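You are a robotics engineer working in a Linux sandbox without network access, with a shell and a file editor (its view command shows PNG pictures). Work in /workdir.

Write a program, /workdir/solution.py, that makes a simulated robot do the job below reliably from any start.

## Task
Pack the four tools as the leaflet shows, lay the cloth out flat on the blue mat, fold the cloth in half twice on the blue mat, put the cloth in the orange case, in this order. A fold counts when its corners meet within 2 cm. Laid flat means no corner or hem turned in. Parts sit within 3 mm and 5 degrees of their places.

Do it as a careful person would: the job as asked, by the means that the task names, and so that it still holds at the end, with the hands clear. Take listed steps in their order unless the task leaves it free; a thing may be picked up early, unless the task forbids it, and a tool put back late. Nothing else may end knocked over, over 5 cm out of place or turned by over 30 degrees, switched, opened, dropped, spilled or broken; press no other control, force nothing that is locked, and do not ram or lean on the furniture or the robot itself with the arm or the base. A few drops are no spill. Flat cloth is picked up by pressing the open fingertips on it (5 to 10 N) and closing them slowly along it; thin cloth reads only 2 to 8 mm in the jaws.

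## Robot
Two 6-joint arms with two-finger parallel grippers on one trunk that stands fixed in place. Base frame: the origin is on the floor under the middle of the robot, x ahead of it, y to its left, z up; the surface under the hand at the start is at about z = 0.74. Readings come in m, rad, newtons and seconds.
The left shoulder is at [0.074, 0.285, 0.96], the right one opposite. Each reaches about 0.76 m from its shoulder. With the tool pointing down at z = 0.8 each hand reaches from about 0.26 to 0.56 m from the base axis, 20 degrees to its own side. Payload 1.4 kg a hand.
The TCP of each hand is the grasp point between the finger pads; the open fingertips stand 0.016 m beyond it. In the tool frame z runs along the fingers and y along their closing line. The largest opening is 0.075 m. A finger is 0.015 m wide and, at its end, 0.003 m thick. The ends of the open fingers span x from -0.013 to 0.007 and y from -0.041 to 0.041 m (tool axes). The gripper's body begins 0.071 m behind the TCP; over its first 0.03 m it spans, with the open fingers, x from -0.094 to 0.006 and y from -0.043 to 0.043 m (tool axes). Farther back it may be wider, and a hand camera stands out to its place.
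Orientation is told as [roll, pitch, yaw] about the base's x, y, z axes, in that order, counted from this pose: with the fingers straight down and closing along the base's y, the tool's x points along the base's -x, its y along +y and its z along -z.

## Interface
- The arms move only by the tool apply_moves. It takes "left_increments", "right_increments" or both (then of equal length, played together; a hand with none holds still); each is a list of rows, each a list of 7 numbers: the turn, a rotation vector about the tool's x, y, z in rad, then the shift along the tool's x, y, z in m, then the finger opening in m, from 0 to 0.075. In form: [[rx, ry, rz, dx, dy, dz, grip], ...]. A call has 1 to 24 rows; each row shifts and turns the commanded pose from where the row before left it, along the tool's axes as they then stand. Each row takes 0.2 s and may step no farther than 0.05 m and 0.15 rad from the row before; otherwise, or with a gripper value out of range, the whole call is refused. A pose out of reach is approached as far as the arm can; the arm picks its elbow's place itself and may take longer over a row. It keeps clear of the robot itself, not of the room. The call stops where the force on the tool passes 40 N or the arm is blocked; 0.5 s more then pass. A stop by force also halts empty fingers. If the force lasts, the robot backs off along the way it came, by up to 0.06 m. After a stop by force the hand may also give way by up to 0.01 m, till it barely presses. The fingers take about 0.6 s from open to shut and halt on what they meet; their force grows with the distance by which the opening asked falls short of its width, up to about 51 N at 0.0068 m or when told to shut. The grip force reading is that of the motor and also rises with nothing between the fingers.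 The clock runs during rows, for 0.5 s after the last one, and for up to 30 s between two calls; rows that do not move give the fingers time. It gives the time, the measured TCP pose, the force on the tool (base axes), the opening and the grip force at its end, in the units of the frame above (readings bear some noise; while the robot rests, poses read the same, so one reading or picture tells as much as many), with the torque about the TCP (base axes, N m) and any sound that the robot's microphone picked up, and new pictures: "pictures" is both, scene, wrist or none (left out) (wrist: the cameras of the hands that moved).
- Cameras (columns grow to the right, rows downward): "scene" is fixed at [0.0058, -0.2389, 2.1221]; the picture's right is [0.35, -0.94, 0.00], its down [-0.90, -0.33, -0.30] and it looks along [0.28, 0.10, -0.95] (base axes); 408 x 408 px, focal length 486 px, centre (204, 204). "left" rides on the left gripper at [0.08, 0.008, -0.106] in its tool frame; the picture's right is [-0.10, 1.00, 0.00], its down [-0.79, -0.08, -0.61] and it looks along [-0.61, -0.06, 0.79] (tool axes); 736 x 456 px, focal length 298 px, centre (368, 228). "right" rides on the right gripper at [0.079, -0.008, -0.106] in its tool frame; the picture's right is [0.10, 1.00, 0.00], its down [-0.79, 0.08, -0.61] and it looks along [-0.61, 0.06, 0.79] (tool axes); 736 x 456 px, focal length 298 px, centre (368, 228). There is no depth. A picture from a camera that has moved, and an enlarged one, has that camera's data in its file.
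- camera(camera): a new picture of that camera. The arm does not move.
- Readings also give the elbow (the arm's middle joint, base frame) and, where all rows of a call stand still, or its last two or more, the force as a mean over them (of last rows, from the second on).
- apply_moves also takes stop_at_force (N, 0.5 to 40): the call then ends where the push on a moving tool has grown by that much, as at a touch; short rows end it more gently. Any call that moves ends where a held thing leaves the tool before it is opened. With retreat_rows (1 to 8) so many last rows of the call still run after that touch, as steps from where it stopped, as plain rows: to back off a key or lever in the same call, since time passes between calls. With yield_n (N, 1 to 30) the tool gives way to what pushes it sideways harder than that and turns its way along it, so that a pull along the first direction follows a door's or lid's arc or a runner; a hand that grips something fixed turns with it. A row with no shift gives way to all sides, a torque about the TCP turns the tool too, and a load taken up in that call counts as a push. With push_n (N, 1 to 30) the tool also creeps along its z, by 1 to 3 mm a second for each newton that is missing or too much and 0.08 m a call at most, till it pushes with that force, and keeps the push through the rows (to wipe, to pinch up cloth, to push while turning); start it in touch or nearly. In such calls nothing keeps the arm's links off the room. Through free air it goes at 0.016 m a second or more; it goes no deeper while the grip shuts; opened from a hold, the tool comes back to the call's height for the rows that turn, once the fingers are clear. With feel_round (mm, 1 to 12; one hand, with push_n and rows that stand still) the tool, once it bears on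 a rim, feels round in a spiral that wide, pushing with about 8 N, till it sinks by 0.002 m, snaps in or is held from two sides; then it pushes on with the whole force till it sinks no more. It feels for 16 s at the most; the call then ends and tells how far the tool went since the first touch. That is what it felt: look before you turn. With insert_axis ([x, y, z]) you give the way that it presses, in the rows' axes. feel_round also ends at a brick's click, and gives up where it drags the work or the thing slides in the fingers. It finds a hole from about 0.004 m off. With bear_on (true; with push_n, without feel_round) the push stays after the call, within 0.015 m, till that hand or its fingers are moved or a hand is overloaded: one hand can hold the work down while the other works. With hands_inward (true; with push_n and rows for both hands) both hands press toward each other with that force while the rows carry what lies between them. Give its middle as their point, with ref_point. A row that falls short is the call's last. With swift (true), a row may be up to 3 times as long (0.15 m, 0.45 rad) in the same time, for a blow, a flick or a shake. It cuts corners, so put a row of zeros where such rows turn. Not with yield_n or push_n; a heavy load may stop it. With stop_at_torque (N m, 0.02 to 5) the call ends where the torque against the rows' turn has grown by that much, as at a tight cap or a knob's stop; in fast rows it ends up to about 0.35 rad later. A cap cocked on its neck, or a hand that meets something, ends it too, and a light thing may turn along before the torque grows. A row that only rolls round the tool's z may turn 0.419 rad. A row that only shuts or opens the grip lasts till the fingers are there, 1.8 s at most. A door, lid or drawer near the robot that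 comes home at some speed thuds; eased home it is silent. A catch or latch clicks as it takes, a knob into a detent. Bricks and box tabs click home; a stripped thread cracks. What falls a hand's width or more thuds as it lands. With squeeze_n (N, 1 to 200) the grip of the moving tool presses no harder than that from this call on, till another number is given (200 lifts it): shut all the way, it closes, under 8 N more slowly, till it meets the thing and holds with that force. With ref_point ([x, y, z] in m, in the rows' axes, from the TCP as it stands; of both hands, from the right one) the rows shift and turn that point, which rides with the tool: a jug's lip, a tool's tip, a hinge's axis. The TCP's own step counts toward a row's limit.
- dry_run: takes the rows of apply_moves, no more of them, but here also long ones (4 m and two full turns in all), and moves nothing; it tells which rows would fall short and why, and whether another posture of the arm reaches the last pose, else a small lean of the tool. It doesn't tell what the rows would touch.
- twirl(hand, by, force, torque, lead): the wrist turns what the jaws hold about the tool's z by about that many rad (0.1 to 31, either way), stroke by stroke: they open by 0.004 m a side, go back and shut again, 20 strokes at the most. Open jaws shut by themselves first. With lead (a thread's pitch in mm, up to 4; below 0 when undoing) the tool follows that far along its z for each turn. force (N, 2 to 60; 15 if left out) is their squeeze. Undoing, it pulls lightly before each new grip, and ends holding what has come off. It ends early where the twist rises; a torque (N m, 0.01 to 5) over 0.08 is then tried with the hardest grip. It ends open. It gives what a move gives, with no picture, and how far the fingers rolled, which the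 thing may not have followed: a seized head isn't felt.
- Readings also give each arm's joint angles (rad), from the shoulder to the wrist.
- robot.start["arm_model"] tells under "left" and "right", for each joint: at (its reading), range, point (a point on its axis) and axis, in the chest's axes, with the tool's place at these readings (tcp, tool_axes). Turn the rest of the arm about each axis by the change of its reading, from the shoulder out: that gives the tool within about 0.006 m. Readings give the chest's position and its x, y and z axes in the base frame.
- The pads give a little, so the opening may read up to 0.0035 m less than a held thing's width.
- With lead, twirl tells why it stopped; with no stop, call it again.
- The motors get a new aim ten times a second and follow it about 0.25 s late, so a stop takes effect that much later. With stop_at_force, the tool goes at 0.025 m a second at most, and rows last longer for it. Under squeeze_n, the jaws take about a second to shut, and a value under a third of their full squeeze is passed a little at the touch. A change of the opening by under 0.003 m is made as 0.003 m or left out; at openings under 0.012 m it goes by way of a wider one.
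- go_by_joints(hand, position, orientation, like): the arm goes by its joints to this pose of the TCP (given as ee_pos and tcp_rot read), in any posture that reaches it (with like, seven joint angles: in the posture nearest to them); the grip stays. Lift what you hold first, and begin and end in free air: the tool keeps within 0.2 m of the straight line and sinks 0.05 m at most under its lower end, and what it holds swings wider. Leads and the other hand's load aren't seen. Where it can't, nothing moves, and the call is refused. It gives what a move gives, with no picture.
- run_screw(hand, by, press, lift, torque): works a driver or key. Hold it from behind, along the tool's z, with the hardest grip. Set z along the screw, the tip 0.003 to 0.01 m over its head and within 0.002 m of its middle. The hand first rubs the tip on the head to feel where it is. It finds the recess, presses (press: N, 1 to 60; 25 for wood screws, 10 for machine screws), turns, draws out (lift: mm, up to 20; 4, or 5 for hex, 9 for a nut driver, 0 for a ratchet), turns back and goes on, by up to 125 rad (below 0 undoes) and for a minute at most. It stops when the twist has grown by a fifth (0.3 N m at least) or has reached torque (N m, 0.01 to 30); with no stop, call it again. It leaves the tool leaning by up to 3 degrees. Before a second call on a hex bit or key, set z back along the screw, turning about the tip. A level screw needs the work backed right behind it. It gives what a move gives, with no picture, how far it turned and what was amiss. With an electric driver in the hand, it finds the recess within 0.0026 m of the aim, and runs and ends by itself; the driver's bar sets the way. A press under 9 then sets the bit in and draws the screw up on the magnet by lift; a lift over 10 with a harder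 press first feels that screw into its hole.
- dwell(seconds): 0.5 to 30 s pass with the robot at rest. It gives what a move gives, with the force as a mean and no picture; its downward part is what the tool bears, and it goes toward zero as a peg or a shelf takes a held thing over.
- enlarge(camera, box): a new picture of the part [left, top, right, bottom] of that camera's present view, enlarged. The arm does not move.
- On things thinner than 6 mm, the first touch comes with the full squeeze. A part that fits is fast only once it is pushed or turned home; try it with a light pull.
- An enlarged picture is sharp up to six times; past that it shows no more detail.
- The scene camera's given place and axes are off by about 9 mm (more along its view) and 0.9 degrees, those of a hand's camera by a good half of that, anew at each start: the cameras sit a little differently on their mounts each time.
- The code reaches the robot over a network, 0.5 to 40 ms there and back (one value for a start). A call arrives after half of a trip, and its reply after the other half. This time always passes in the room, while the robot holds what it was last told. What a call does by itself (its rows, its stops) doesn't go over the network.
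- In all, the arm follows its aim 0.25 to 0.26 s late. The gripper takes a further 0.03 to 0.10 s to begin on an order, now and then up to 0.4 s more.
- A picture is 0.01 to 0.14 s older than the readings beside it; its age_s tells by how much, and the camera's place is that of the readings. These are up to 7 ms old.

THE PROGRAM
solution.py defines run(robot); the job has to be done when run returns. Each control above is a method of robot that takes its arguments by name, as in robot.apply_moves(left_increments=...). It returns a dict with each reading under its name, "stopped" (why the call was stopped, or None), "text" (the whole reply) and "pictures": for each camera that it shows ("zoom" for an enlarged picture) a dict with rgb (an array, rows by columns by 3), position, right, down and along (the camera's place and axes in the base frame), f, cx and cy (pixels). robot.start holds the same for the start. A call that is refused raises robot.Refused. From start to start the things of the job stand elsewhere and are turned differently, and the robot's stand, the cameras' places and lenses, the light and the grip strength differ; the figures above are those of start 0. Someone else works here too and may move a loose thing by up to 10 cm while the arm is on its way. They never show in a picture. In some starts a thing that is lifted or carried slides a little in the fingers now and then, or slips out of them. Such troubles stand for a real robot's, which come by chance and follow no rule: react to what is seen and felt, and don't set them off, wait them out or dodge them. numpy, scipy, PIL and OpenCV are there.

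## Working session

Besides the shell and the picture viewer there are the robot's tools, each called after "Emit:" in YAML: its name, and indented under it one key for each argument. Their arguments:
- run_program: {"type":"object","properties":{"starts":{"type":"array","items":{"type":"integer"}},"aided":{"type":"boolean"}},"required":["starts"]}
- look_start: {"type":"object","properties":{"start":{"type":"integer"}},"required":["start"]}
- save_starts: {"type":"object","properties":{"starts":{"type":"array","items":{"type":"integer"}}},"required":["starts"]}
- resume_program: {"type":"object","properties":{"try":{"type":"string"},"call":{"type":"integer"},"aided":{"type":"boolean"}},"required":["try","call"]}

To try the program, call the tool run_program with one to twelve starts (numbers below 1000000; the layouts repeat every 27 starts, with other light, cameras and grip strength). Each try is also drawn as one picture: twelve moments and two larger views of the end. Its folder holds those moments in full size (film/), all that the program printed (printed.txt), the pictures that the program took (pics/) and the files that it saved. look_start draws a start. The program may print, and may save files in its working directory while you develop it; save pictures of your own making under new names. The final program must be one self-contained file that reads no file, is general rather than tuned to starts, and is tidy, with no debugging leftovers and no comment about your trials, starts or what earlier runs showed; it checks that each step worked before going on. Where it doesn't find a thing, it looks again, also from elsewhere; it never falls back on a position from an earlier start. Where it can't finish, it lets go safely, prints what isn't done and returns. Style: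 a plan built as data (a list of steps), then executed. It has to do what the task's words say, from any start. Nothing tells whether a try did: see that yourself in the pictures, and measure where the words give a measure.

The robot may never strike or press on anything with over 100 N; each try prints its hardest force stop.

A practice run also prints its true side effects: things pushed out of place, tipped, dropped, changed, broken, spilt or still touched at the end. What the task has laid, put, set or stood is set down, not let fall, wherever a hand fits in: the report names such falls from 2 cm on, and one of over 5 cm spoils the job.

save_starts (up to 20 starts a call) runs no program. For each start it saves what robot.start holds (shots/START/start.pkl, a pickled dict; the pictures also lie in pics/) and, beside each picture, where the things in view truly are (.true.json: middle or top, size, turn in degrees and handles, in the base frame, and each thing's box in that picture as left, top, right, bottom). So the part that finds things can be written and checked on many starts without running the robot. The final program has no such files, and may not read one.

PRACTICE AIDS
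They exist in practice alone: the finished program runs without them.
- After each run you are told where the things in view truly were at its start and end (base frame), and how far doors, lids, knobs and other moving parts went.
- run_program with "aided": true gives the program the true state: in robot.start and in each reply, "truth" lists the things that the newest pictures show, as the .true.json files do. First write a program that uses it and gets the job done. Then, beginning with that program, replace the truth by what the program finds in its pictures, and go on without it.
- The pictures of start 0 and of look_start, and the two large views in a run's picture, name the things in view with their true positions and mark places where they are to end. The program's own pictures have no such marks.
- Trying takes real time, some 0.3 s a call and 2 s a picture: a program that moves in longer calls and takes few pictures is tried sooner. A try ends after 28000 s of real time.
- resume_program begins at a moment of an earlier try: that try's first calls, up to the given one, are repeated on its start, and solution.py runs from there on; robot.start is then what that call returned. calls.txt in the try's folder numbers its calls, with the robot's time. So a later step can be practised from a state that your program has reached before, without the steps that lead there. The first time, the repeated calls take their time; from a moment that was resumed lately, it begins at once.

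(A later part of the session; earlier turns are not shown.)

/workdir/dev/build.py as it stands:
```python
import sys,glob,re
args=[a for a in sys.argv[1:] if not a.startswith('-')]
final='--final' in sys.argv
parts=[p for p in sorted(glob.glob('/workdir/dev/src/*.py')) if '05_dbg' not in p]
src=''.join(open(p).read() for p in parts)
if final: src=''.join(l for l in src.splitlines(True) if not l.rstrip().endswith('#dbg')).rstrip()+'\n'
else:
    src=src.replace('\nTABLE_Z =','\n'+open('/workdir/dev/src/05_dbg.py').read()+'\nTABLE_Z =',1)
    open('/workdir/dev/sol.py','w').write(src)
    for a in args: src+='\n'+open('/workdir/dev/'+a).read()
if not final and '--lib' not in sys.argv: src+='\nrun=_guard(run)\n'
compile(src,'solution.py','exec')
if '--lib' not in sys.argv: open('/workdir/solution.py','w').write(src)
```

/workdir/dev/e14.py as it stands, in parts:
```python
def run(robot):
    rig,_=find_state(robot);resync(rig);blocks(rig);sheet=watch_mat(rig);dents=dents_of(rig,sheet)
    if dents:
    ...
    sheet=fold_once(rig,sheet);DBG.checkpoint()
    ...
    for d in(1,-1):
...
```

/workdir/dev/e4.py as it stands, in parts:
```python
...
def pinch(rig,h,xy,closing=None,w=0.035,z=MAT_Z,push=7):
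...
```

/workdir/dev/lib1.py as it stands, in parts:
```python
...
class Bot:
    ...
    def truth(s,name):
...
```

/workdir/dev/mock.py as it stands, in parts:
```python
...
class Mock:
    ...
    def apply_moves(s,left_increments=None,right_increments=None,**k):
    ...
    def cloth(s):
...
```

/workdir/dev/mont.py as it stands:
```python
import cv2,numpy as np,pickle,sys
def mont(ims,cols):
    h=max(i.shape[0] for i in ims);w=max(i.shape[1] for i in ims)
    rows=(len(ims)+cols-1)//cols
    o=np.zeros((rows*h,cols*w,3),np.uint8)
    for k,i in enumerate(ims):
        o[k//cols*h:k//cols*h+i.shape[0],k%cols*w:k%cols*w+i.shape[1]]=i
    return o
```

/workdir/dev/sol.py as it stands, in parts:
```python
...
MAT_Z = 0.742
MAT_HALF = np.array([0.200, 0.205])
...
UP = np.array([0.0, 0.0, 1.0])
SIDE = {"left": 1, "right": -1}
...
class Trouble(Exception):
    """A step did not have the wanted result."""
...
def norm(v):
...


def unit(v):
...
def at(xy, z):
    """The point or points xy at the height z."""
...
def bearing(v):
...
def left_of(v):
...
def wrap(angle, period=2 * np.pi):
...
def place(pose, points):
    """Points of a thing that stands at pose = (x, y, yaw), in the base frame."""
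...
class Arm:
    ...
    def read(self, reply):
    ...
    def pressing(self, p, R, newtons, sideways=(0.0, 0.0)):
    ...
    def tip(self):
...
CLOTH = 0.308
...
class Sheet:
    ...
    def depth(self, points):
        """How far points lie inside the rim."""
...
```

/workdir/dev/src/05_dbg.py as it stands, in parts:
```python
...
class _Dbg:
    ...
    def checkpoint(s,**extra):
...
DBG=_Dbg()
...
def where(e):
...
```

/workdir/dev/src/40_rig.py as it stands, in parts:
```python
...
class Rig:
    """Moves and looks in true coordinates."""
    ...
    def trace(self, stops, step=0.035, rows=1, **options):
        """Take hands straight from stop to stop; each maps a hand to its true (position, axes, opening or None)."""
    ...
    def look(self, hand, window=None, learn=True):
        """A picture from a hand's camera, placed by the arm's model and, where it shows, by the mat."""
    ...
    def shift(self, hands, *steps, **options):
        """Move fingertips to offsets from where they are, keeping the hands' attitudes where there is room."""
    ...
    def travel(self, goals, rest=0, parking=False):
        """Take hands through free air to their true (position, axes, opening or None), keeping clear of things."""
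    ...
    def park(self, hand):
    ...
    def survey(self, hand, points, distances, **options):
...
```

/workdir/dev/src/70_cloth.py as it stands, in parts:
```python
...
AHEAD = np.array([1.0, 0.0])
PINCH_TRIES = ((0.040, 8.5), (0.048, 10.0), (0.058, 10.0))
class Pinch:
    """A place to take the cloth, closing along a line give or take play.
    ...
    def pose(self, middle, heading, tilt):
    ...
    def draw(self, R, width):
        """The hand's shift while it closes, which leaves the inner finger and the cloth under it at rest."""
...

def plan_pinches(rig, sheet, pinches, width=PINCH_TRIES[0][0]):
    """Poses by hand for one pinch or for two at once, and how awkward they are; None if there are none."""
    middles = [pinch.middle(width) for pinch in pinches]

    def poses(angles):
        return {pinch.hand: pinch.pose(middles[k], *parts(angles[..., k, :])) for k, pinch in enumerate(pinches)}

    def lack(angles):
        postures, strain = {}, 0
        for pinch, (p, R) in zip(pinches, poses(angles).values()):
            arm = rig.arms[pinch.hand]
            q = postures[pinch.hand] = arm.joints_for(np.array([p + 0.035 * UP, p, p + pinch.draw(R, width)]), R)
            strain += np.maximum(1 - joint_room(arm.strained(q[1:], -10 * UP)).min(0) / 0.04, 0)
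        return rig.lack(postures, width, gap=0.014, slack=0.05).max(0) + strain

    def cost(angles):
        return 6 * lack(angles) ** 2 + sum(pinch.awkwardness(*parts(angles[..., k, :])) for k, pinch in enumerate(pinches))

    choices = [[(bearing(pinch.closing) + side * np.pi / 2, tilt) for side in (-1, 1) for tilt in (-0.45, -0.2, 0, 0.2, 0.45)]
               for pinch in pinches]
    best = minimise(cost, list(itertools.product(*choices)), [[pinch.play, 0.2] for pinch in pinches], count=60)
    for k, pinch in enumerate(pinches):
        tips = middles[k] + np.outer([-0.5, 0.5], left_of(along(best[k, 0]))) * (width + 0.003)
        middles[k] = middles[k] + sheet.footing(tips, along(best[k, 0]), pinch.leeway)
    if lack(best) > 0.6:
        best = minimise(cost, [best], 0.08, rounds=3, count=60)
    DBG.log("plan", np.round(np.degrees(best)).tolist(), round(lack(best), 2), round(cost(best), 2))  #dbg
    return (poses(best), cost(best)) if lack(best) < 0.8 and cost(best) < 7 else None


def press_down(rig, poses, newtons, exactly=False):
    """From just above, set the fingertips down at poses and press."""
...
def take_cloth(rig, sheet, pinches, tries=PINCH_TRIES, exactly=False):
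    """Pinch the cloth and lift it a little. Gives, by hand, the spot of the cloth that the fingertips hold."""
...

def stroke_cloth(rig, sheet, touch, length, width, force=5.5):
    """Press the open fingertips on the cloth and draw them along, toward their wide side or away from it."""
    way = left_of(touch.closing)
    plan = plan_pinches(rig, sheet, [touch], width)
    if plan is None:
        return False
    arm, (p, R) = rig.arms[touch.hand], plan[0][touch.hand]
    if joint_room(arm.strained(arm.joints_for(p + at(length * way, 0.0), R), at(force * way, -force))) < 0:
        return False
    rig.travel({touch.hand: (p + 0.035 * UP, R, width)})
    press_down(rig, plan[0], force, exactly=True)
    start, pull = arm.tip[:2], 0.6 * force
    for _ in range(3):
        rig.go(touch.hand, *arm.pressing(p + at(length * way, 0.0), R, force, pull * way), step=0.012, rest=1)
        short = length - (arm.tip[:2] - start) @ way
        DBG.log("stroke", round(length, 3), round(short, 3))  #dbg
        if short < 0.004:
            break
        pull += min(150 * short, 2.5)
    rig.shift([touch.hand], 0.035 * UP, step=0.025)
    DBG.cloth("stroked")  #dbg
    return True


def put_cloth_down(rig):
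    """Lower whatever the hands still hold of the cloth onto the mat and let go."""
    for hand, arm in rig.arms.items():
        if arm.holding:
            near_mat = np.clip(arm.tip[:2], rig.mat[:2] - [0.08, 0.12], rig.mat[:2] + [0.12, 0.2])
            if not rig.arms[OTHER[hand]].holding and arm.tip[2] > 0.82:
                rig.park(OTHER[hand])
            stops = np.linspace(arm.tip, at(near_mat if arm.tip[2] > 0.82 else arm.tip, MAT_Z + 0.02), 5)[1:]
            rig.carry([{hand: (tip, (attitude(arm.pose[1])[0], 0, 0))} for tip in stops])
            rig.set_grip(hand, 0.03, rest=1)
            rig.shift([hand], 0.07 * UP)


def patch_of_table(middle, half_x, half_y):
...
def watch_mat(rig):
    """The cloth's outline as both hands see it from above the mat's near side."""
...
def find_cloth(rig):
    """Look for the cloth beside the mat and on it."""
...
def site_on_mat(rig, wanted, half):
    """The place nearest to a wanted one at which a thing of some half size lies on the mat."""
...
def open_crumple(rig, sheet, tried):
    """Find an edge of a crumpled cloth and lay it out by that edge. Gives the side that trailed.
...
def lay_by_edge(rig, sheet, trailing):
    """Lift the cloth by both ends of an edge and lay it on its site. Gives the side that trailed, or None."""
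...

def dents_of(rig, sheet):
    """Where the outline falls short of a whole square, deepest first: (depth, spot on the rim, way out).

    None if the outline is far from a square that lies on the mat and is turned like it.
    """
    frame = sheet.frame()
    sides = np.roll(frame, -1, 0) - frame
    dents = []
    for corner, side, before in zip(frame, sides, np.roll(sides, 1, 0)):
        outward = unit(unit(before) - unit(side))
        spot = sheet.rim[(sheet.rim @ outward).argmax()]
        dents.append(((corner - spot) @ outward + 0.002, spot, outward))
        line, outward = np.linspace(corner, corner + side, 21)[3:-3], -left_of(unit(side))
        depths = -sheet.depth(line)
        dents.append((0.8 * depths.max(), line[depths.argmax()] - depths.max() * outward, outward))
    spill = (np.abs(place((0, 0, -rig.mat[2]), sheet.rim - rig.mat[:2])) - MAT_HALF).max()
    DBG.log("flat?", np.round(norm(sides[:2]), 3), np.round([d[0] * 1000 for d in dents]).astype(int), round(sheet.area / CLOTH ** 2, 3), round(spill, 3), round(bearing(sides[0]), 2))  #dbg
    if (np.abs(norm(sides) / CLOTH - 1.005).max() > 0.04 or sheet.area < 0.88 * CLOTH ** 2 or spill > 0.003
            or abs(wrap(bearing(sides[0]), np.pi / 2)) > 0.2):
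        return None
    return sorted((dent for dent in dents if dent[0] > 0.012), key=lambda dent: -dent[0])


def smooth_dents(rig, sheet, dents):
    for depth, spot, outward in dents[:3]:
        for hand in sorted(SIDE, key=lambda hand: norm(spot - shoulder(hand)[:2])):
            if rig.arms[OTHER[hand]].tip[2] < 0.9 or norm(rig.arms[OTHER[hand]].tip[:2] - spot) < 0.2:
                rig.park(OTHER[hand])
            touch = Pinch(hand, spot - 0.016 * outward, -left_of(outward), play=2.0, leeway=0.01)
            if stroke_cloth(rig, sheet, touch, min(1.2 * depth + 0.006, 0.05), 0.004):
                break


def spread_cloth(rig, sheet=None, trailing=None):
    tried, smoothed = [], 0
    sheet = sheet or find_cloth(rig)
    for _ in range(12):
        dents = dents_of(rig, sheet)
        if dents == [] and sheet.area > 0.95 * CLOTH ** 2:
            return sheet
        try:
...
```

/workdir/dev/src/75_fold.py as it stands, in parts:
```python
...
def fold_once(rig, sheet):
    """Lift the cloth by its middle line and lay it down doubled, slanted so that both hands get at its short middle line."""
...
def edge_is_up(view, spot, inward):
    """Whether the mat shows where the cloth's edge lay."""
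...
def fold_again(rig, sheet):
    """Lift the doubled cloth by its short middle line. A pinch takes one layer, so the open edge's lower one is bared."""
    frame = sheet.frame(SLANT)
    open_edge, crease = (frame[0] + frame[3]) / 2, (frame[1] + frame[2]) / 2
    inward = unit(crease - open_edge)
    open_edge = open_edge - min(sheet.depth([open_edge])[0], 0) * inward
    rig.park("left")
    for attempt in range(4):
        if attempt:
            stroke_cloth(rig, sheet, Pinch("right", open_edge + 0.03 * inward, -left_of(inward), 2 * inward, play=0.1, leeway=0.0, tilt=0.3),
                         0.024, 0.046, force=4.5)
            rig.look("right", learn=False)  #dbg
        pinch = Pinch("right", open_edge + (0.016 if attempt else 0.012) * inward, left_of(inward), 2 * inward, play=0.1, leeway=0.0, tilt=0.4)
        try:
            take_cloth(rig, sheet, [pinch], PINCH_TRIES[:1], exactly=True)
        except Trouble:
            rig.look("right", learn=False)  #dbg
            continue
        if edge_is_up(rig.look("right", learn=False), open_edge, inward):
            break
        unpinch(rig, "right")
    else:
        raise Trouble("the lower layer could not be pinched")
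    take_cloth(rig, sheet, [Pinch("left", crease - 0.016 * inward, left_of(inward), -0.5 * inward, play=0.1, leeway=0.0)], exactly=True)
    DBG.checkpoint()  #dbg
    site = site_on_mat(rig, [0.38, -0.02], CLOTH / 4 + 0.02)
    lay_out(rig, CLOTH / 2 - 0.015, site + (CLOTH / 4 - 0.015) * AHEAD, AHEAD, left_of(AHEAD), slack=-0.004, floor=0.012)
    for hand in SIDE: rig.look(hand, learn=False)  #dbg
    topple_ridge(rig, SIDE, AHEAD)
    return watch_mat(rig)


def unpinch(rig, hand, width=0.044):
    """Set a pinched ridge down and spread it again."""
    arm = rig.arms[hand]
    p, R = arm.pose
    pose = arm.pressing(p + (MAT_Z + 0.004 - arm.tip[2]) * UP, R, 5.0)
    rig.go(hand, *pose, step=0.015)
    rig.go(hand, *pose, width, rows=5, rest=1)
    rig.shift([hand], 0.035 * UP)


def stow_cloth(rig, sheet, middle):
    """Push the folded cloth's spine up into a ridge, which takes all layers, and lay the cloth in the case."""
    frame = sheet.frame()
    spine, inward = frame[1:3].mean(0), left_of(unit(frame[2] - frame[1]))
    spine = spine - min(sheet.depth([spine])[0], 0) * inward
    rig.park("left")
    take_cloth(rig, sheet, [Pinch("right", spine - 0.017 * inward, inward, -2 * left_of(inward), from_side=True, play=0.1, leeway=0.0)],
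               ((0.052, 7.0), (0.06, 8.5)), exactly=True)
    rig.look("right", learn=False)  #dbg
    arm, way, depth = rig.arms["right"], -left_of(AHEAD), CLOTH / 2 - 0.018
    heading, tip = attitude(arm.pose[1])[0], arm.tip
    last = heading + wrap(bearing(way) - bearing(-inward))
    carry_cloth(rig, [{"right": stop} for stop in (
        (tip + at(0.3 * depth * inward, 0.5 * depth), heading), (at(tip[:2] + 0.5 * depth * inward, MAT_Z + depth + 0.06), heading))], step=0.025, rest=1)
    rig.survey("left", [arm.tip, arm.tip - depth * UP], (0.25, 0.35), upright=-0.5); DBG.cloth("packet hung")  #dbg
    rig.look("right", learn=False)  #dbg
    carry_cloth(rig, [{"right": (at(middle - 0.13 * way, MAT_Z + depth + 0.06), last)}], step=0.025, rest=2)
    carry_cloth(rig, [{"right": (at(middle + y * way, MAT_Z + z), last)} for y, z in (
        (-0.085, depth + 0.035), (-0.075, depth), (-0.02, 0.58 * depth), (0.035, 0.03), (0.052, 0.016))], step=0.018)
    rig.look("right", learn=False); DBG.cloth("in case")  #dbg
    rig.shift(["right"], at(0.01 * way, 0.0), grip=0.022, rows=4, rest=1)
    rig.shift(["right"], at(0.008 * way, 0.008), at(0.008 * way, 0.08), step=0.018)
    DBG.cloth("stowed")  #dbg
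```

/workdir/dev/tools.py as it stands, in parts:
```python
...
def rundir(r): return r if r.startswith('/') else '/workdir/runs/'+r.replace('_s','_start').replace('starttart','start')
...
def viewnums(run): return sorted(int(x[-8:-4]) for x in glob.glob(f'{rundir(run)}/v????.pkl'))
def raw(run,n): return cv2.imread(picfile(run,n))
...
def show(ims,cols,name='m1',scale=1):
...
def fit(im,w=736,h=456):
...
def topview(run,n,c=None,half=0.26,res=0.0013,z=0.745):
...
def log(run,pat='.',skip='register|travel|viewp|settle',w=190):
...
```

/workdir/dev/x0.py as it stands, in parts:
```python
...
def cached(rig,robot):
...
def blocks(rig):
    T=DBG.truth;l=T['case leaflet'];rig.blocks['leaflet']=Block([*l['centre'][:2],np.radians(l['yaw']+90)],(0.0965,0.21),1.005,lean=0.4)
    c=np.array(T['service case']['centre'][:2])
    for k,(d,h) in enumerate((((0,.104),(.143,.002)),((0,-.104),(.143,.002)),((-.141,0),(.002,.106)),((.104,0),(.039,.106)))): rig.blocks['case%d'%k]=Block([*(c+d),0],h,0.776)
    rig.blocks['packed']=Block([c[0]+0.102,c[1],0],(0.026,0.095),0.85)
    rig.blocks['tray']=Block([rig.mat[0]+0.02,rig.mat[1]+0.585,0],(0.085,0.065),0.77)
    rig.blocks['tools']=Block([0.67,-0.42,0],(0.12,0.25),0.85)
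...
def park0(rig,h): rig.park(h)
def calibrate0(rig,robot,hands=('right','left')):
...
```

```bash
cd /workdir/dev; python - <<'E'
s=open('x0.py').read()
s=s.replace("    T=DBG.truth;l=T['case leaflet']","    rig.blocks.pop('case',None);T=DBG.truth;l=T['case leaflet']")
open('x0.py','w').write(s)
E
python build.py x0.py e14.py && python mock.py 019_start21:133; tail -12 /tmp/mock/dbg.txt | cut -c1-220
```

```text
r/runs/019_start21/state0133.pkl
MOCK: out of reach left [0.301 0.419 1.119]
019_start21:133 sim 301 cpu 7
[197 278s 6r] viewpoint left [0.31 0.1  0.84] [-1.68 -1.18 -0.02] 0.5
[197 278s 6r] travel ['left'] 0.0 0.029 0.05
[199 282s 6r] register left True [ 0.3  0.3 -0.5] [ 0.07 -0.07 -0.02]
[199 282s 6r] cloth packet hung [[319, -97, 744], [473, -97, 744], [473, 57, 744], [319, 57, 744]] 0.93 0.77
[203 288s 6r] cloth in case [[319, -97, 744], [473, -97, 744], [473, 57, 744], [319, 57, 744]] 0.93 0.77
[205 292s 7r] cloth stowed [[313, -350, 744], [463, -350, 744], [463, -200, 744], [313, -200, 744]] 0.93 0.77
[205 292s 7r] viewpoint right [ 0.35 -0.29  0.91] [0.82 0.47 0.77] 0.88
[205 292s 7r] travel ['right'] 0.0 0.023 0.044
[207 295s 7r] register right True [0.2 0.2 0.1] [ 0.06  0.12 -0.1 ]
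[207 295s 7r] travel ['left'] 0.0 0.029 0.05
[209 299s 7r] short test [-0.   -0.    0.12]
[210 301s 7r] short test [-0.  0.  0.]
```

Emit:
resume_program:
  try: "019_start21"
  call: 133
  aided: true

```text
start 21: the program ran to its end; ended at 265 s after 51 calls; force stops 0; side effects: screen cloth is still touched; picture: runs/024_start21/film.png
truly, at the start (base frame, m): screen spray middle [0.677, -0.191, 0.793], turned -82.0 degrees; module puller middle [0.771, -0.362, 0.772], turned -9.0 degrees; dusting brush middle [0.511, -0.464, 0.785], turned 25.0 degrees; pocket torch middle [0.724, -0.267, 0.782], turned -36.0 degrees; cloth middle [0.405, 0.409, 0.759], its own corners [[0.278, 0.442, 0.745], [0.349, 0.39, 0.741], [0.469, 0.353, 0.741], [0.425, 0.484, 0.752]], 26% lying open; blue mat top [0.46, 0.06, 0.742], turned -90.0 degrees; orange case top [0.388, -0.275, 0.744], turned -90.0 degrees; service case middle [0.425, -0.275, 0.758], turned -90.0 degrees; brush holder middle [0.62, -0.245, 0.749], turned -90.0 degrees
truly, at the end (base frame, m): screen spray middle [0.677, -0.191, 0.793], turned -82.0 degrees; module puller middle [0.771, -0.362, 0.772], turned -9.0 degrees; dusting brush middle [0.511, -0.464, 0.785], turned 25.0 degrees; pocket torch middle [0.724, -0.267, 0.782], turned -36.0 degrees; cloth middle [0.443, 0.023, 0.746], its own corners [[0.272, 0.005, 0.743], [0.289, 0.068, 0.743], [0.555, -0.096, 0.743], [0.507, -0.13, 0.743]], 53% lying open; blue mat top [0.46, 0.06, 0.742], turned -90.0 degrees; orange case top [0.388, -0.275, 0.744], turned -90.0 degrees; service case middle [0.425, -0.275, 0.758], turned -90.0 degrees; brush holder middle [0.62, -0.245, 0.749], turned -90.0 degrees; case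 leaflet middle [0.816, 0.042, 0.873], turned -91.0 degrees
r/runs/019_start21/state0133.pkl
EXC Trouble('the cloth has been moved') [71, 1627, 1537, 1161]
```

```bash
cd /workdir/dev; python -c "
from tools import *
log('024_s21')
print(viewnums(rundir('024_s21')))
"
```

```text
138 flat? [.319 .316] [12 6 5 12 16 2 8 32] .956 -.018 -.02
139 plan [[-1.0 .0]] .0 .0
143 pressed {left: [-.0 -.0 1.0]}
144 stroke .044 .015
145 stroke .044 .001
146 cloth stroked [[259 204 742] [545 192 745] [536 -98 754] [275 -99 746]] .84 .775
146 plan [[-134.0 -.0]] .0 .0
150 pressed {left: [-2.0 -1.0 1.0]}
151 stroke .025 .008
152 stroke .025 -.005
153 cloth stroked [[259 204 742] [545 192 745] [536 -98 754] [275 -99 746]] .84 .775
153 plan [[-1.0 11.0]] .0 .04
154 plan [[37.0 44.0]] .03 .64
157 flat? [.287 .308] [26 4 11 8 19 10 19 16] .851 .001 -.01
157 plan [[270.0 .0] [90.0 .0]] .0 .0
163 pressed {left: [-2.0 -1.0 1.0] right: [-1.0 1.0 1.0]}
164 shut {left: (.0019 [-1.0 -1.0 1.0]) right: (.0019 [-2.0 1.0 1.0])}
165 PINCH .04 {left: (.0019 [-90.0 .0] [.408 .192]) right: (.0019 [90.0 .0] [.407 -.08])}
166 cloth hung [[233 18 770] [246 15 804] [500 -153 802] [496 -157 766]] .12 .94
167 cloth laid [[260 45 743] [289 68 743] [556 -96 743] [522 -132 744]] .54 .768
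169 cloth released [[260 45 743] [289 68 743] [556 -96 743] [525 -130 743]] .56 .758
173 checkpoint 173
174 plan [[57.0 23.0]] .0 .0
179 pressed {right: [-4.0 -4.0 1.0]}
180 shut {right: (.007 [-3.0 -3.0 1.0])}
181 PINCH .04 {right: (.0014 [57.0 23.0] [.398 -.044])}
182 edge yellow .0
182 plan [[236.0 14.0]] .0 .06
184 Traceback (most recent call last):
 File "solution.py" line 71 in run
 try: f(robot)
 ~^^^^^^^
 File "solution.py" line 1627 in run
 sheet=fold_again(rig,sheet);DBG.checkpoint()
 File "solution.py" line 1537 in fold_again
 take_cloth(rig sheet [Pinch("left" crease - .016 * inward left_of(inward) -.5 * inward play=.1 leeway=.0)] exactly=True)
 ~~~~~~~~~~^^^^^^^^^^^^^^^^^^^^^^^^^^^^^^^^^^^^^^^^^^^^^^^^^^^^^^^^^^^^^^^^^^^^^^^^^^^^^^^^^^^^^^^^^^^^^^^^^^^^^^^^^^^^^^^^^^^^^^^^^^
 File "solution.py" line 1161 in take_cloth
 raise Trouble("the cloth has been moved")
<run_path>.Trouble: the cloth has been moved
[137, 138, 156, 157, 159, 160, 171, 172, 176, 182, 184]
```

View /workdir/runs/024_start21/film.png

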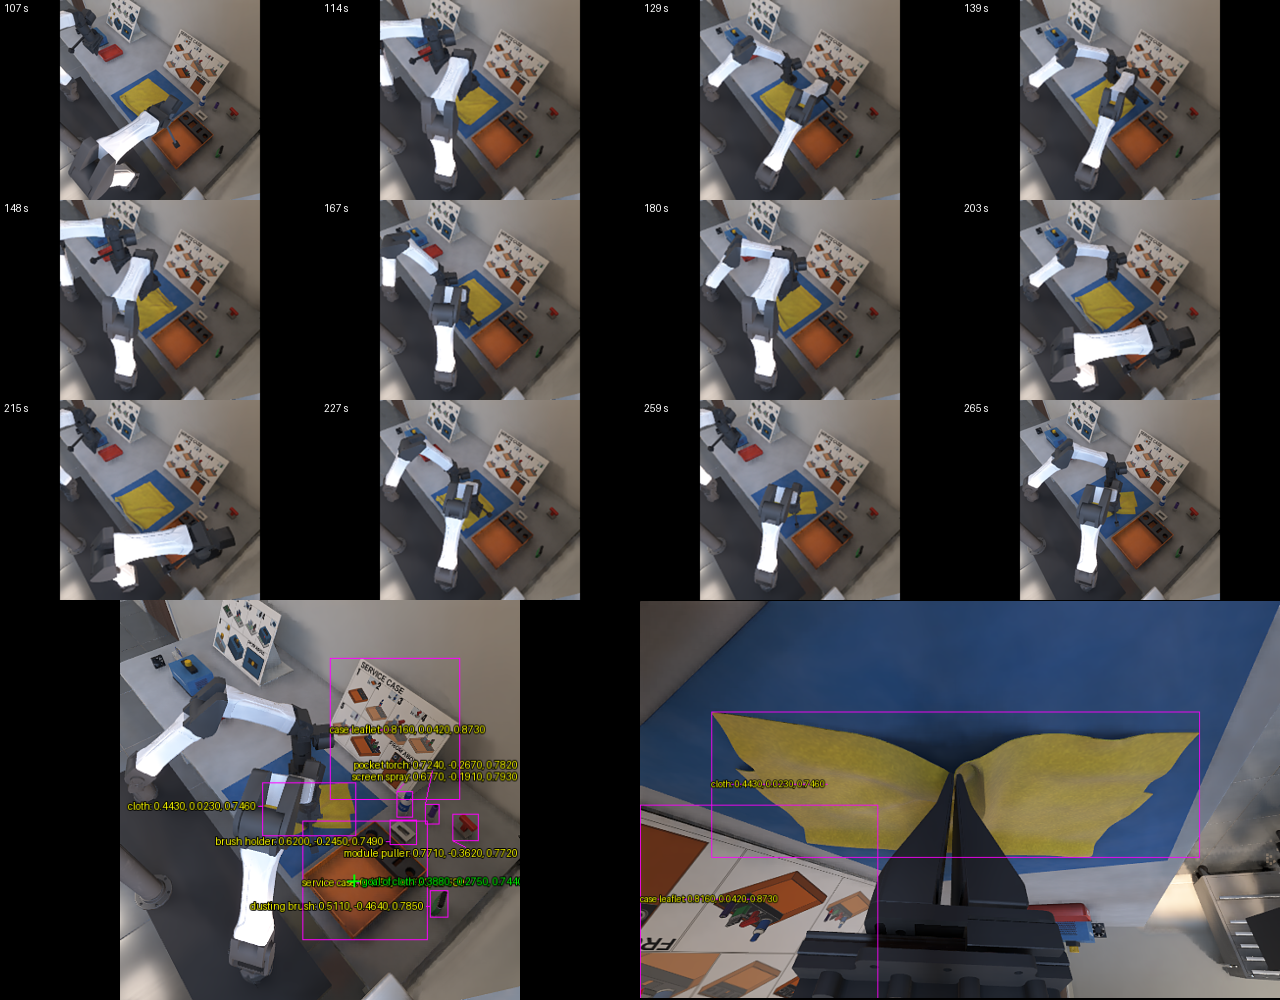

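```bash
cd /workdir/dev; python -c "
from tools import *
r='024_s21'
show([topview(r,n,half=0.24,res=0.0011) for n in (137,138,156,157,171,172)],3)
show([fit(raw(r,n),552,342) for n in (137,157,171,176,182,184)],3,'m2')
"
```

```text
(no output)
```

View /workdir/dev/m1.png

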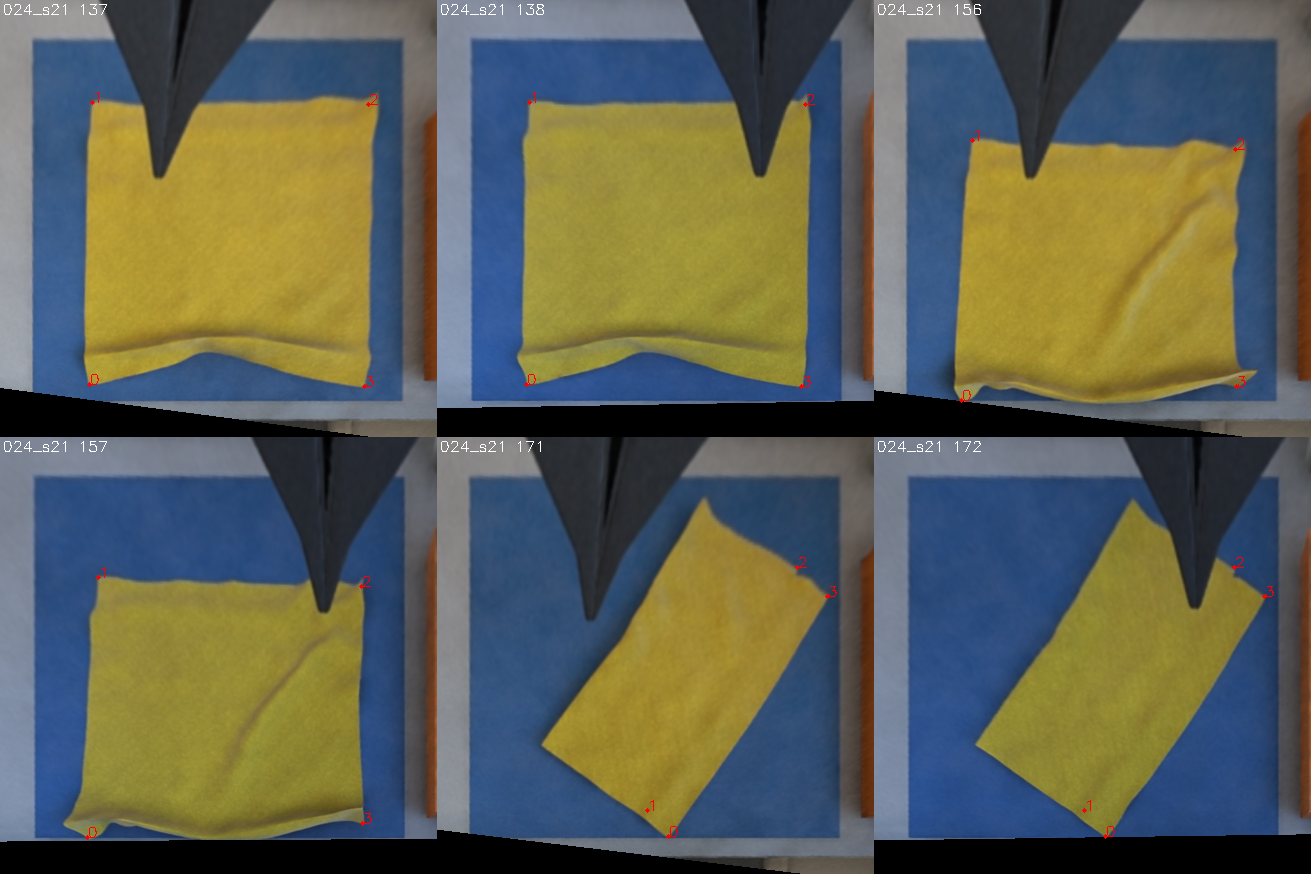

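View /workdir/dev/m2.png

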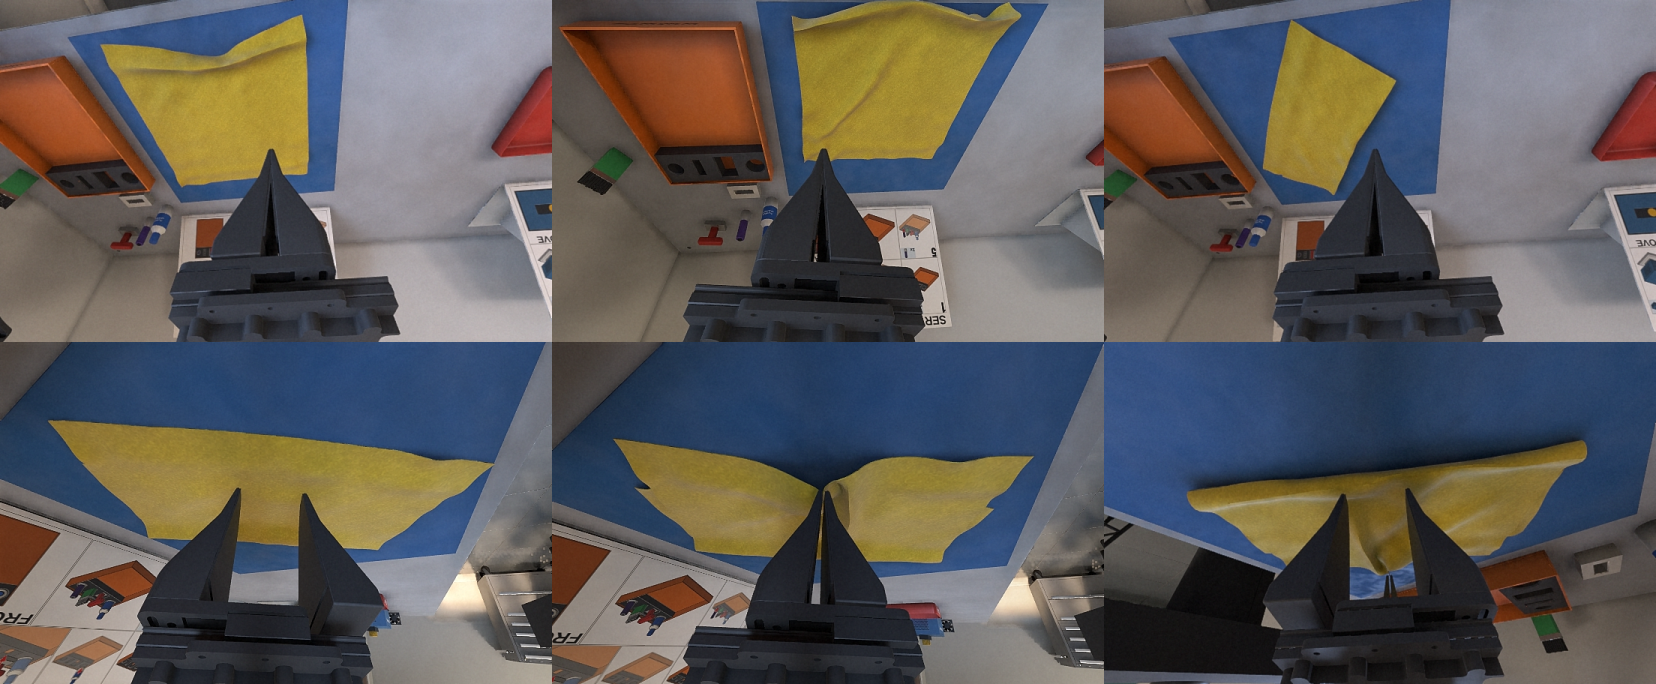

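```bash
cd /workdir/dev; ls ../runs | tr '\n' ' '; echo; for r in ../runs/021_* ../runs/020_*; do echo $r $(grep -h "flat?" $r/dbg.txt | wc -l) $(grep -h "cloth released" $r/dbg.txt | awk '{print $(NF-1)"/"$NF}'); done; cat e12.py; grep -n "def press_hem_flat" -A22 src_old/70_cloth.py
```

```text
002_start1 004_start16 005_start16 006_start16 006_start21 006_start3 007_start23 008_start16 008_start2 008_start9 009_start16 009_start9 010_start16 010_start2 010_start21 010_start23 010_start3 010_start9 011_start16 011_start2 011_start21 011_start23 011_start3 011_start9 012_start16 012_start2 012_start21 012_start23 012_start3 012_start9 013_start21 014_start21 015_start21 016_start21 017_start21 018_start21 019_start21 020_start21 021_start0 021_start1 021_start11 021_start12 021_start14 021_start18 021_start19 021_start25 021_start4 021_start5 021_start7 021_start8 022_start21 023_start18 024_start21 
../runs/021_start0 7 0.39/0.775 0.35/0.784 0.57/0.777 0.42/0.781
../runs/021_start1 7 0.48/0.774 0.41/0.78 0.59/0.781 0.74/0.771 0.59/0.779
../runs/021_start11 7 0.57/0.776 0.79/0.781
../runs/021_start12 3 0.35/0.774 0.36/0.783 0.41/0.78
../runs/021_start14 7 0.35/0.782 0.3/0.777
../runs/021_start18 7 0.42/0.799 0.7/0.772 0.88/0.773 0.9/0.757 0.85/0.765 0.97/0.759 0.51/0.756 0.25/0.794
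../runs/021_start19 7 0.46/0.776 0.46/0.779 0.65/0.785 0.35/0.775
../runs/021_start25 7 0.42/0.782 0.61/0.775
../runs/021_start4 7 0.34/0.78 0.23/0.803
../runs/021_start5 6 0.27/0.774 0.58/0.771 0.52/0.774
../runs/021_start7 4 0.59/0.775 0.85/0.768
../runs/021_start8 7 0.47/0.786 0.52/0.774 0.6/0.772 0.64/0.774
../runs/020_start21 0
def run(robot):
    rig=Rig(robot)
    if not cached(rig,robot): calibrate0(rig,robot)
    else: park0(rig,'left');park0(rig,'right')
    blocks(rig)
    k=int(abs(robot.start['pictures']['scene']['position'][0])*1e4)
    tried=[];trailing=None;sheet=find_cloth(rig);flat=False
    for i in range(7):
        PHI[0]=np.radians([90,45,90,45,0,0][(k+(i//2 if k%2 else 0))%6 if i>1 else k%6])
        try:
            trailing = None if trailing is None else lay_by_edge(rig, sheet, trailing)
            if trailing is None: trailing = draw_out(rig, sheet, tried)
        except Trouble as trouble:
            DBG.log("TROUBLE", trouble, where(trouble));put_cloth_down(rig)
        sheet = watch_mat(rig);flat=lies_flat(rig,sheet);DBG.log('flat',flat)
        DBG.checkpoint(trailing=trailing)
        if flat and i>=3: break
    if sheet.area<0.92*CLOTH**2: return
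    sheet=fold_once(rig,sheet);DBG.checkpoint()
    sheet=fold_again(rig,sheet);DBG.checkpoint()
125:def press_hem_flat(rig, way, width=0.046, force=6.0):
126-    """Set the pinched corners down pointing outward, press them, and open while drawing them outward."""
127-    stops = [{}, {}, {}]
128-    for hand, arm in rig.arms.items():
129-        outward = np.array([way * np.cos(PHI[0]), SIDE[hand] * np.sin(PHI[0])])
130-        tip = at(arm.tip[:2] - 0.012 * outward + [0.015 * way * np.sin(PHI[0]) ** 2, 0], MAT_Z)
131-        end = tip + at((width / 2 + 0.015 + 0.01 * np.cos(PHI[0])) * outward, 0.0)
132-        heading = bearing(-arm.pose[1][:2, 0])
133-        heading += wrap(bearing(outward) + np.pi / 2 - heading, np.pi)
134-        choices = [aim(heading, tilt) for tilt in sorted(np.arange(-7, 8) * 0.08, key=abs)]
135-        choices += [arm.leaned(end, aim(heading), slack)[1] for slack in (0.1, 0.2, 0.3)]
136-        R = next((R for R in choices if arm.can_press(tip, R) and arm.can_press(end + at(0.015 * outward, 0.0), R)
137-                  and rig.fits(hand, end - TIP * R[:, 2], R, width, gap=0.005, slack=0.0, skip=(OTHER[hand],)) is not None), choices[-1])
138-        stops[0][hand] = (*arm.pressing(tip - TIP * R[:, 2], R, force), 0.0)
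139-        stops[1][hand] = (*arm.pressing(end - TIP * R[:, 2], R, force, 2.0 * outward), width)
140-        stops[2][hand] = (*arm.leaned(end + 0.06 * UP, R), width)
141-    rig.move(stops[0], step=0.012, rest=1)
142-    DBG.cloth("pressed")  #dbg
143-    rig.move(stops[1], rows=8, rest=2)
144-    for hand in SIDE: rig.look(hand, learn=False)  #dbg
145-    rig.move(stops[2], step=0.025)
146-    DBG.cloth("released")  #dbg
147-
```

```bash
cd /workdir/dev; python - <<'E'
s=open('src/75_fold.py').read()
a=s.index('    rig.park("left")\n    for attempt in range(4):');b=s.index('    DBG.checkpoint()  #dbg\n    site = site_on_mat(rig, [0.38')
s=s[:a]+'''    for attempt in range(4):
        if attempt:
            stroke_cloth(rig, sheet, [Pinch("right", open_edge + 0.03 * inward, -left_of(inward), 2 * inward, play=0.1, leeway=0.0, tilt=0.3)],
                         0.024 * inward, 0.046, force=4.5)
            rig.look("right", learn=False)  #dbg
        pinches = [Pinch("right", open_edge + (0.016 if attempt else 0.012) * inward, left_of(inward), 2 * inward, play=0.1, leeway=0.0, tilt=0.4),
                   Pinch("left", crease - 0.016 * inward, left_of(inward), -0.5 * inward, play=0.1, leeway=0.0)]
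        try:
            take_cloth(rig, sheet, pinches, PINCH_TRIES[:1], exactly=True)
            if edge_is_up(rig.look("right", learn=False), open_edge, inward):
                break
        except Trouble as trouble:
            DBG.log("TROUBLE", trouble, where(trouble))  #dbg
            rig.look("right", learn=False)  #dbg
        unpinch(rig)
    else:
        raise Trouble("the lower layer could not be pinched")
'''+s[b:]
a=s.index('def unpinch');b=s.index('def stow_cloth')
s=s[:a]+'''def unpinch(rig, width=0.044):
    """Set pinched ridges down and spread them again."""
    poses = {hand: arm.pressing(arm.pose[0] + (MAT_Z + 0.004 - arm.tip[2]) * UP, arm.pose[1], 5.0)
             for hand, arm in rig.arms.items() if arm.holding}
    if poses:
        rig.trace([{hand: (*pose, None) for hand, pose in poses.items()}], step=0.015)
        rig.trace([{hand: (*pose, width) for hand, pose in poses.items()}], rows=5, rest=1)
        rig.shift(poses, 0.035 * UP)


'''+s[b:]
open('src/75_fold.py','w').write(s)
s=open('src/70_cloth.py').read()
a=s.index('def stroke_cloth');b=s.index('def put_cloth_down')
s=s[:a]+'''def stroke_cloth(rig, sheet, touches, stroke, width=0.004, force=5.5):
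    """Press fingertips on the cloth and draw them along by stroke. Tells whether they had room for it."""
    length, way = norm(stroke), unit(stroke)
    plan = plan_pinches(rig, sheet, touches, width, stroke)
    if plan is None:
        return False
    poses = plan[0]
    rig.travel({hand: (p + 0.035 * UP, R, width) for hand, (p, R) in poses.items()})
    press_down(rig, poses, force, exactly=True)
    starts, pulls = {hand: rig.arms[hand].tip[:2] for hand in poses}, dict.fromkeys(poses, 0.6 * force)
    for _ in range(3):
        rig.trace([{hand: (*rig.arms[hand].pressing(p + at(stroke, 0.0), R, force, pulls[hand] * way), None)
                    for hand, (p, R) in poses.items()}], step=0.012, rest=1)
        shorts = {hand: length - (rig.arms[hand].tip[:2] - starts[hand]) @ way for hand in poses}
        DBG.log("stroke", round(length, 3), np.round(list(shorts.values()), 3))  #dbg
        if max(shorts.values()) < 0.004:
            break
        pulls = {hand: pulls[hand] + np.clip(150 * shorts[hand], 0, 2.5) for hand in poses}
    rig.shift(poses, 0.035 * UP, step=0.025)
    DBG.cloth("stroked")  #dbg
    return True


'''+s[b:]
s=s.replace('''def plan_pinches(rig, sheet, pinches, width=PINCH_TRIES[0][0]):''','''def plan_pinches(rig, sheet, pinches, width=PINCH_TRIES[0][0], stroke=(0.0, 0.0)):''')
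s=s.replace('''np.array([p + 0.035 * UP, p, p + pinch.draw(R, width)]), R)''','''np.array([p + 0.035 * UP, p, p + pinch.draw(R, width) + at(stroke, 0.0)]), R)''')
a=s.index('def dents_of');
s=s[:a]+'''def dents_of(rig, sheet):
    """How far the outline falls short of a whole square at its far, left, near and right side.

    None if the outline is far from a square that lies on the mat and is turned like it.
    """
    frame = np.roll(sheet.frame(), -1, 0)
    sides = np.roll(frame, -1, 0) - frame
    lines = np.linspace(frame, frame + sides, 21, axis=1)
    dents = -sheet.depth(lines[:, 3:-3]).min(1)
    blunt = -sheet.depth(frame)
    spill = (np.abs(place((0, 0, -rig.mat[2]), sheet.rim - rig.mat[:2])) - MAT_HALF).max()
    DBG.log("flat?", np.round(norm(sides[[1, 0]]), 3), np.round(dents * 1000).astype(int), np.round(blunt * 1000).astype(int), round(sheet.area / CLOTH ** 2, 3), round(spill, 3), round(bearing(sides[3]), 2))  #dbg
    if (np.abs(norm(sides) / CLOTH - 0.99).max() > 0.1 or sheet.area < 0.8 * CLOTH ** 2 or spill > 0.02
            or abs(wrap(bearing(sides[0]), np.pi / 2)) > 0.25):
        return None
    return np.maximum(dents, 0.8 * np.maximum(blunt, np.roll(blunt, -1))) + np.maximum(CLOTH - np.roll(norm(sides), 1), 0)


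def draw_edge(rig, sheet, outward, length):
    """Press on both corners of the far or the near edge and draw them outward, which pulls a ridge flat."""
    touches = []
    for hand in SIDE:
        diagonal = unit(outward + SIDE[hand] * left_of(AHEAD))
        corner = sheet.rim[(sheet.rim @ diagonal).argmax()]
        touches.append(Pinch(hand, corner - 0.016 * diagonal, outward, play=2.0, leeway=0.01))
    return stroke_cloth(rig, sheet, touches, length * outward)


def spread_cloth(rig, sheet=None, trailing=None):
    tried, drawn = [], 0
    sheet = sheet or find_cloth(rig)
    for _ in range(10):
        dents = dents_of(rig, sheet)
        if dents is not None and dents.max() < 0.015 and sheet.area > 0.95 * CLOTH ** 2:
            return sheet
        try:
            leading = 2 * (trailing is not None and trailing[0] > 0)
            if dents is not None and trailing is not None and drawn < 2 and dents[leading] > 0.008 and dents[[1, 3]].max() < 0.04:
                drawn += 1
                draw_edge(rig, sheet, -trailing, min(dents[leading] + 0.012, 0.05))
            else:
                drawn = 0
                trailing = None if trailing is None else lay_by_edge(rig, sheet, trailing)
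                if trailing is None:
                    trailing = open_crumple(rig, sheet, tried)
        except Trouble as trouble:
            DBG.log("TROUBLE", trouble, where(trouble))  #dbg
            put_cloth_down(rig)
            trailing = AHEAD if trailing is None else trailing
        sheet = watch_mat(rig)
        DBG.checkpoint(sheet_views=[v.n for v in sheet.views], trailing=trailing)  #dbg
    raise Trouble("the cloth does not lie flat")


'''
open('src/70_cloth.py','w').write(s)
E
cat > e15.py <<'E'
def run(robot):
    rig=Rig(robot)
    if not cached(rig,robot): calibrate0(rig,robot)
    else: park0(rig,'left');park0(rig,'right')
    blocks(rig)
    sheet=spread_cloth(rig);DBG.log('FLAT');DBG.cloth('flat')
    sheet=fold_once(rig,sheet);DBG.cloth('once');DBG.checkpoint()
    sheet=fold_again(rig,sheet);DBG.cloth('twice');DBG.checkpoint()
    stow_cloth(rig,sheet,np.array(DBG.truth['service case']['centre'][:2])-[0.037,0])
    rig.survey('right',patch_of_table(np.array(DBG.truth['service case']['centre'][:2])-[0.037,0],0.1,0.1),(0.2,0.3),upright=2)
    a=rig.arms['left'];rig.park('left');p0=a.reading[0]
    for d in(1,-1):
        r=rig.robot.apply_moves(left_increments=[[0,0,0,*map(float,a.command[1].T@[0,0,0.04*d]),0.0]]*3,pictures='none');a.read(r);DBG.log('short test',a.reading[0]-p0)
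E
python build.py x0.py e15.py && for n in 0 4 11 19 18; do python mock.py $n; grep -E "TROUB|tight|flat\?|Error" /tmp/mock/dbg.txt | cut -c1-250 | head -8; done
```

```text
MOCK: out of reach left [0.302 0.422 1.12 ]
0 sim 236 cpu 18
[7 8s 1r] flat? [0.141 0.14 ] [ 9  0 58 62] [10  1  1 75] 0.135 0.204 0.26
[47 81s 6r] tight 1.17 {'left': ([0.545, 0.26, 0.787], [41.0, -1.0, -23.0], 0.44), 'right': ([0.533, -0.2, 0.774], [72.0, 5.0, -82.0], 0.07)} [ 0.078 -0.003  0.285]
[47 81s 6r] tight 1.23 {'left': ([0.551, 0.259, 0.841], [36.0, -1.0, -17.0], 0.26), 'right': ([0.538, -0.2, 0.827], [74.0, 4.0, -85.0], 0.07)} [ 0.11  -0.006  0.293]
[54 90s 8r] flat? [0.306 0.302] [15  2  1  5] [ 6 17  2  2] 0.946 -0.023 0.0
[65 104s 9r] flat? [0.306 0.305] [15  1  1  5] [ 2 18  2  3] 0.956 -0.023 0.0
[76 118s 10r] flat? [0.307 0.305] [13  2  3  5] [ 5 17  6  3] 0.956 -0.023 0.01
[87 137s 12r] tight 1.09 {'left': ([0.348, 0.268, 0.788], [-93.0, 1.0, -3.0], 0.68), 'right': ([0.347, -0.218, 0.788], [90.0, -1.0, -0.0], 0.88)} [ 0.076 -0.002  0.273]
[87 137s 12r] tight 1.09 {'left': ([0.307, 0.268, 0.782], [-93.0, 1.0, -3.0], 0.7), 'right': ([0.306, -0.218, 0.782], [90.0, -1.0, -0.0], 0.71)} [ 0.077 -0.002  0.267]
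EXC Trouble('the cloth does not lie flat') [71, 1621, 1479]
4 sim 237 cpu 25
[7 10s 1r] flat? [0.081 0.182] [ 1 10 50 54] [ 0 -1 12 65] 0.101 0.212 -0.35
[49 90s 6r] tight 1.12 {'left': ([0.546, 0.235, 0.788], [23.0, 8.0, -6.0], 0.3), 'right': ([0.534, -0.237, 0.774], [68.0, 17.0, -81.0], 0.08)} [ 0.095 -0.002  0.283]
[49 90s 6r] tight 1.23 {'left': ([0.551, 0.236, 0.842], [44.0, 0.0, -11.0], 0.23), 'right': ([0.539, -0.237, 0.828], [72.0, 0.0, -83.0], 0.09)} [ 0.111 -0.006  0.282]
[57 102s 8r] flat? [0.33  0.312] [12 14 32 16] [ 5 19  3 38] 0.977 -0.008 -0.04
[68 118s 10r] flat? [0.33  0.312] [12 14 32 16] [ 5 19  3 38] 0.977 -0.008 -0.04
[79 135s 12r] flat? [0.33  0.312] [12 14 32 16] [ 5 19  3 38] 0.977 -0.008 -0.04
[100 167s 15r] flat? [0.33  0.312] [13 15 31 15] [ 5 19  4 39] 0.982 -0.004 -0.04
[111 181s 17r] flat? [0.33  0.314] [13 14 30 16] [ 5 19  3 37] 0.981 -0.004 -0.04
EXC Trouble('the cloth does not lie flat') [71, 1621, 1479]
11 sim 415 cpu 26
[7 11s 1r] flat? [0.109 0.146] [ 1  7 47 55] [ 0  8  0 64] 0.111 0.194 0.18
[45 84s 5r] tight 2.12 {'left': ([0.466, 0.303, 0.788], [47.0, 12.0, -2.0], 0.68), 'right': ([0.457, -0.154, 0.783], [-90.0, 4.0, 46.0], 0.22)} [ 0.099 -0.02   0.241]
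[45 84s 5r] TROUBLE the arms have no room for a move ['open_crumple:1396', 'lay_by_hem:1352', 'lay_out:1216', 'carry_cloth:1182', 'carry:844']
[56 98s 5r] flat? [0.184 0.4  ] [ 96 109   2 113] [134 129   0   1] 0.403 0.013 -0.02
[67 117s 7r] tight 1.63 {'left': ([0.462, 0.314, 0.788], [-98.0, 2.0, -6.0], 0.39), 'right': ([0.449, -0.165, 0.783], [90.0, 7.0, -45.0], 0.66)} [ 0.098 -0.011  0.293]
[67 117s 7r] TROUBLE the arms have no room for a move ['lay_by_edge:1424', 'lay_by_hem:1352', 'lay_out:1216', 'carry_cloth:1182', 'carry:844']
[78 134s 8r] flat? [0.184 0.4  ] [ 96 109   2 113] [134 129   0   1] 0.404 0.013 -0.02
[89 152s 10r] tight 1.64 {'left': ([0.462, 0.313, 0.788], [-94.0, -1.0, -5.0], 0.48), 'right': ([0.449, -0.165, 0.784], [90.0, 6.0, -43.0], 0.68)} [ 0.096 -0.012  0.288]
MOCK: out of reach left [0.296 0.417 1.119]
19 sim 173 cpu 12
[7 8s 1r] flat? [0.144 0.161] [ 2 19 79 82] [ 0 -1 23 97] 0.13 0.275 0.64
[48 84s 5r] tight 1.54 {'left': ([0.546, 0.191, 0.787], [45.0, -8.0, -22.0], 0.43), 'right': ([0.535, -0.293, 0.779], [100.0, -22.0, -61.0], 0.14)} [ 0.067 -0.009  0.345]
[48 84s 5r] TROUBLE the arms have no room for a move ['open_crumple:1396', 'lay_by_hem:1353', 'press_hem_flat:1237', 'topple_ridge:1226', 'shift:856', 'carry:844']
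[54 89s 7r] flat? [0.315 0.313] [ 9 11  4 11] [ 3 16  2  9] 0.98 -0.003 -0.03
EXC Trouble('the cloth does not lie flat') [71, 1621, 1479]
18 sim 423 cpu 32
[7 10s 1r] flat? [0.242 0.126] [57  1 74 68] [67 -1 -1 89] 0.178 0.275 0.3
[45 80s 5r] tight 1.58 {'left': ([0.505, 0.286, 0.782], [55.0, 4.0, 8.0], 0.32), 'right': ([0.501, -0.188, 0.782], [114.0, -4.0, -9.0], 0.41)} [ 0.09  -0.01   0.253]
[45 80s 5r] TROUBLE the arms have no room for a move ['open_crumple:1396', 'lay_by_hem:1352', 'lay_out:1216', 'carry_cloth:1182', 'carry:844']
[56 96s 6r] flat? [0.174 0.399] [ 95 112   1 104] [123 132   1  -2] 0.382 0.023 -0.01
[67 115s 8r] tight 0.87 {'left': ([0.485, 0.288, 0.788], [-84.0, -1.0, -0.0], 0.52), 'right': ([0.482, -0.188, 0.788], [90.0, -2.0, -10.0], 0.62)} [0.088 0.002 0.26 ]
[67 115s 8r] tight 1.79 {'left': ([0.523, 0.289, 0.782], [-92.0, 2.0, -4.0], 0.34), 'right': ([0.519, -0.177, 0.778], [79.0, -41.0, -17.0], 0.09)} [ 0.094 -0.014  0.14 ]
[67 115s 8r] TROUBLE the arms have no room for a move ['lay_by_edge:1424', 'lay_by_hem:1352', 'lay_out:1216', 'carry_cloth:1182', 'carry:844']
[78 132s 9r] flat? [0.174 0.399] [ 95 112   1 104] [123 132   1  -2] 0.382 0.023 -0.01
```

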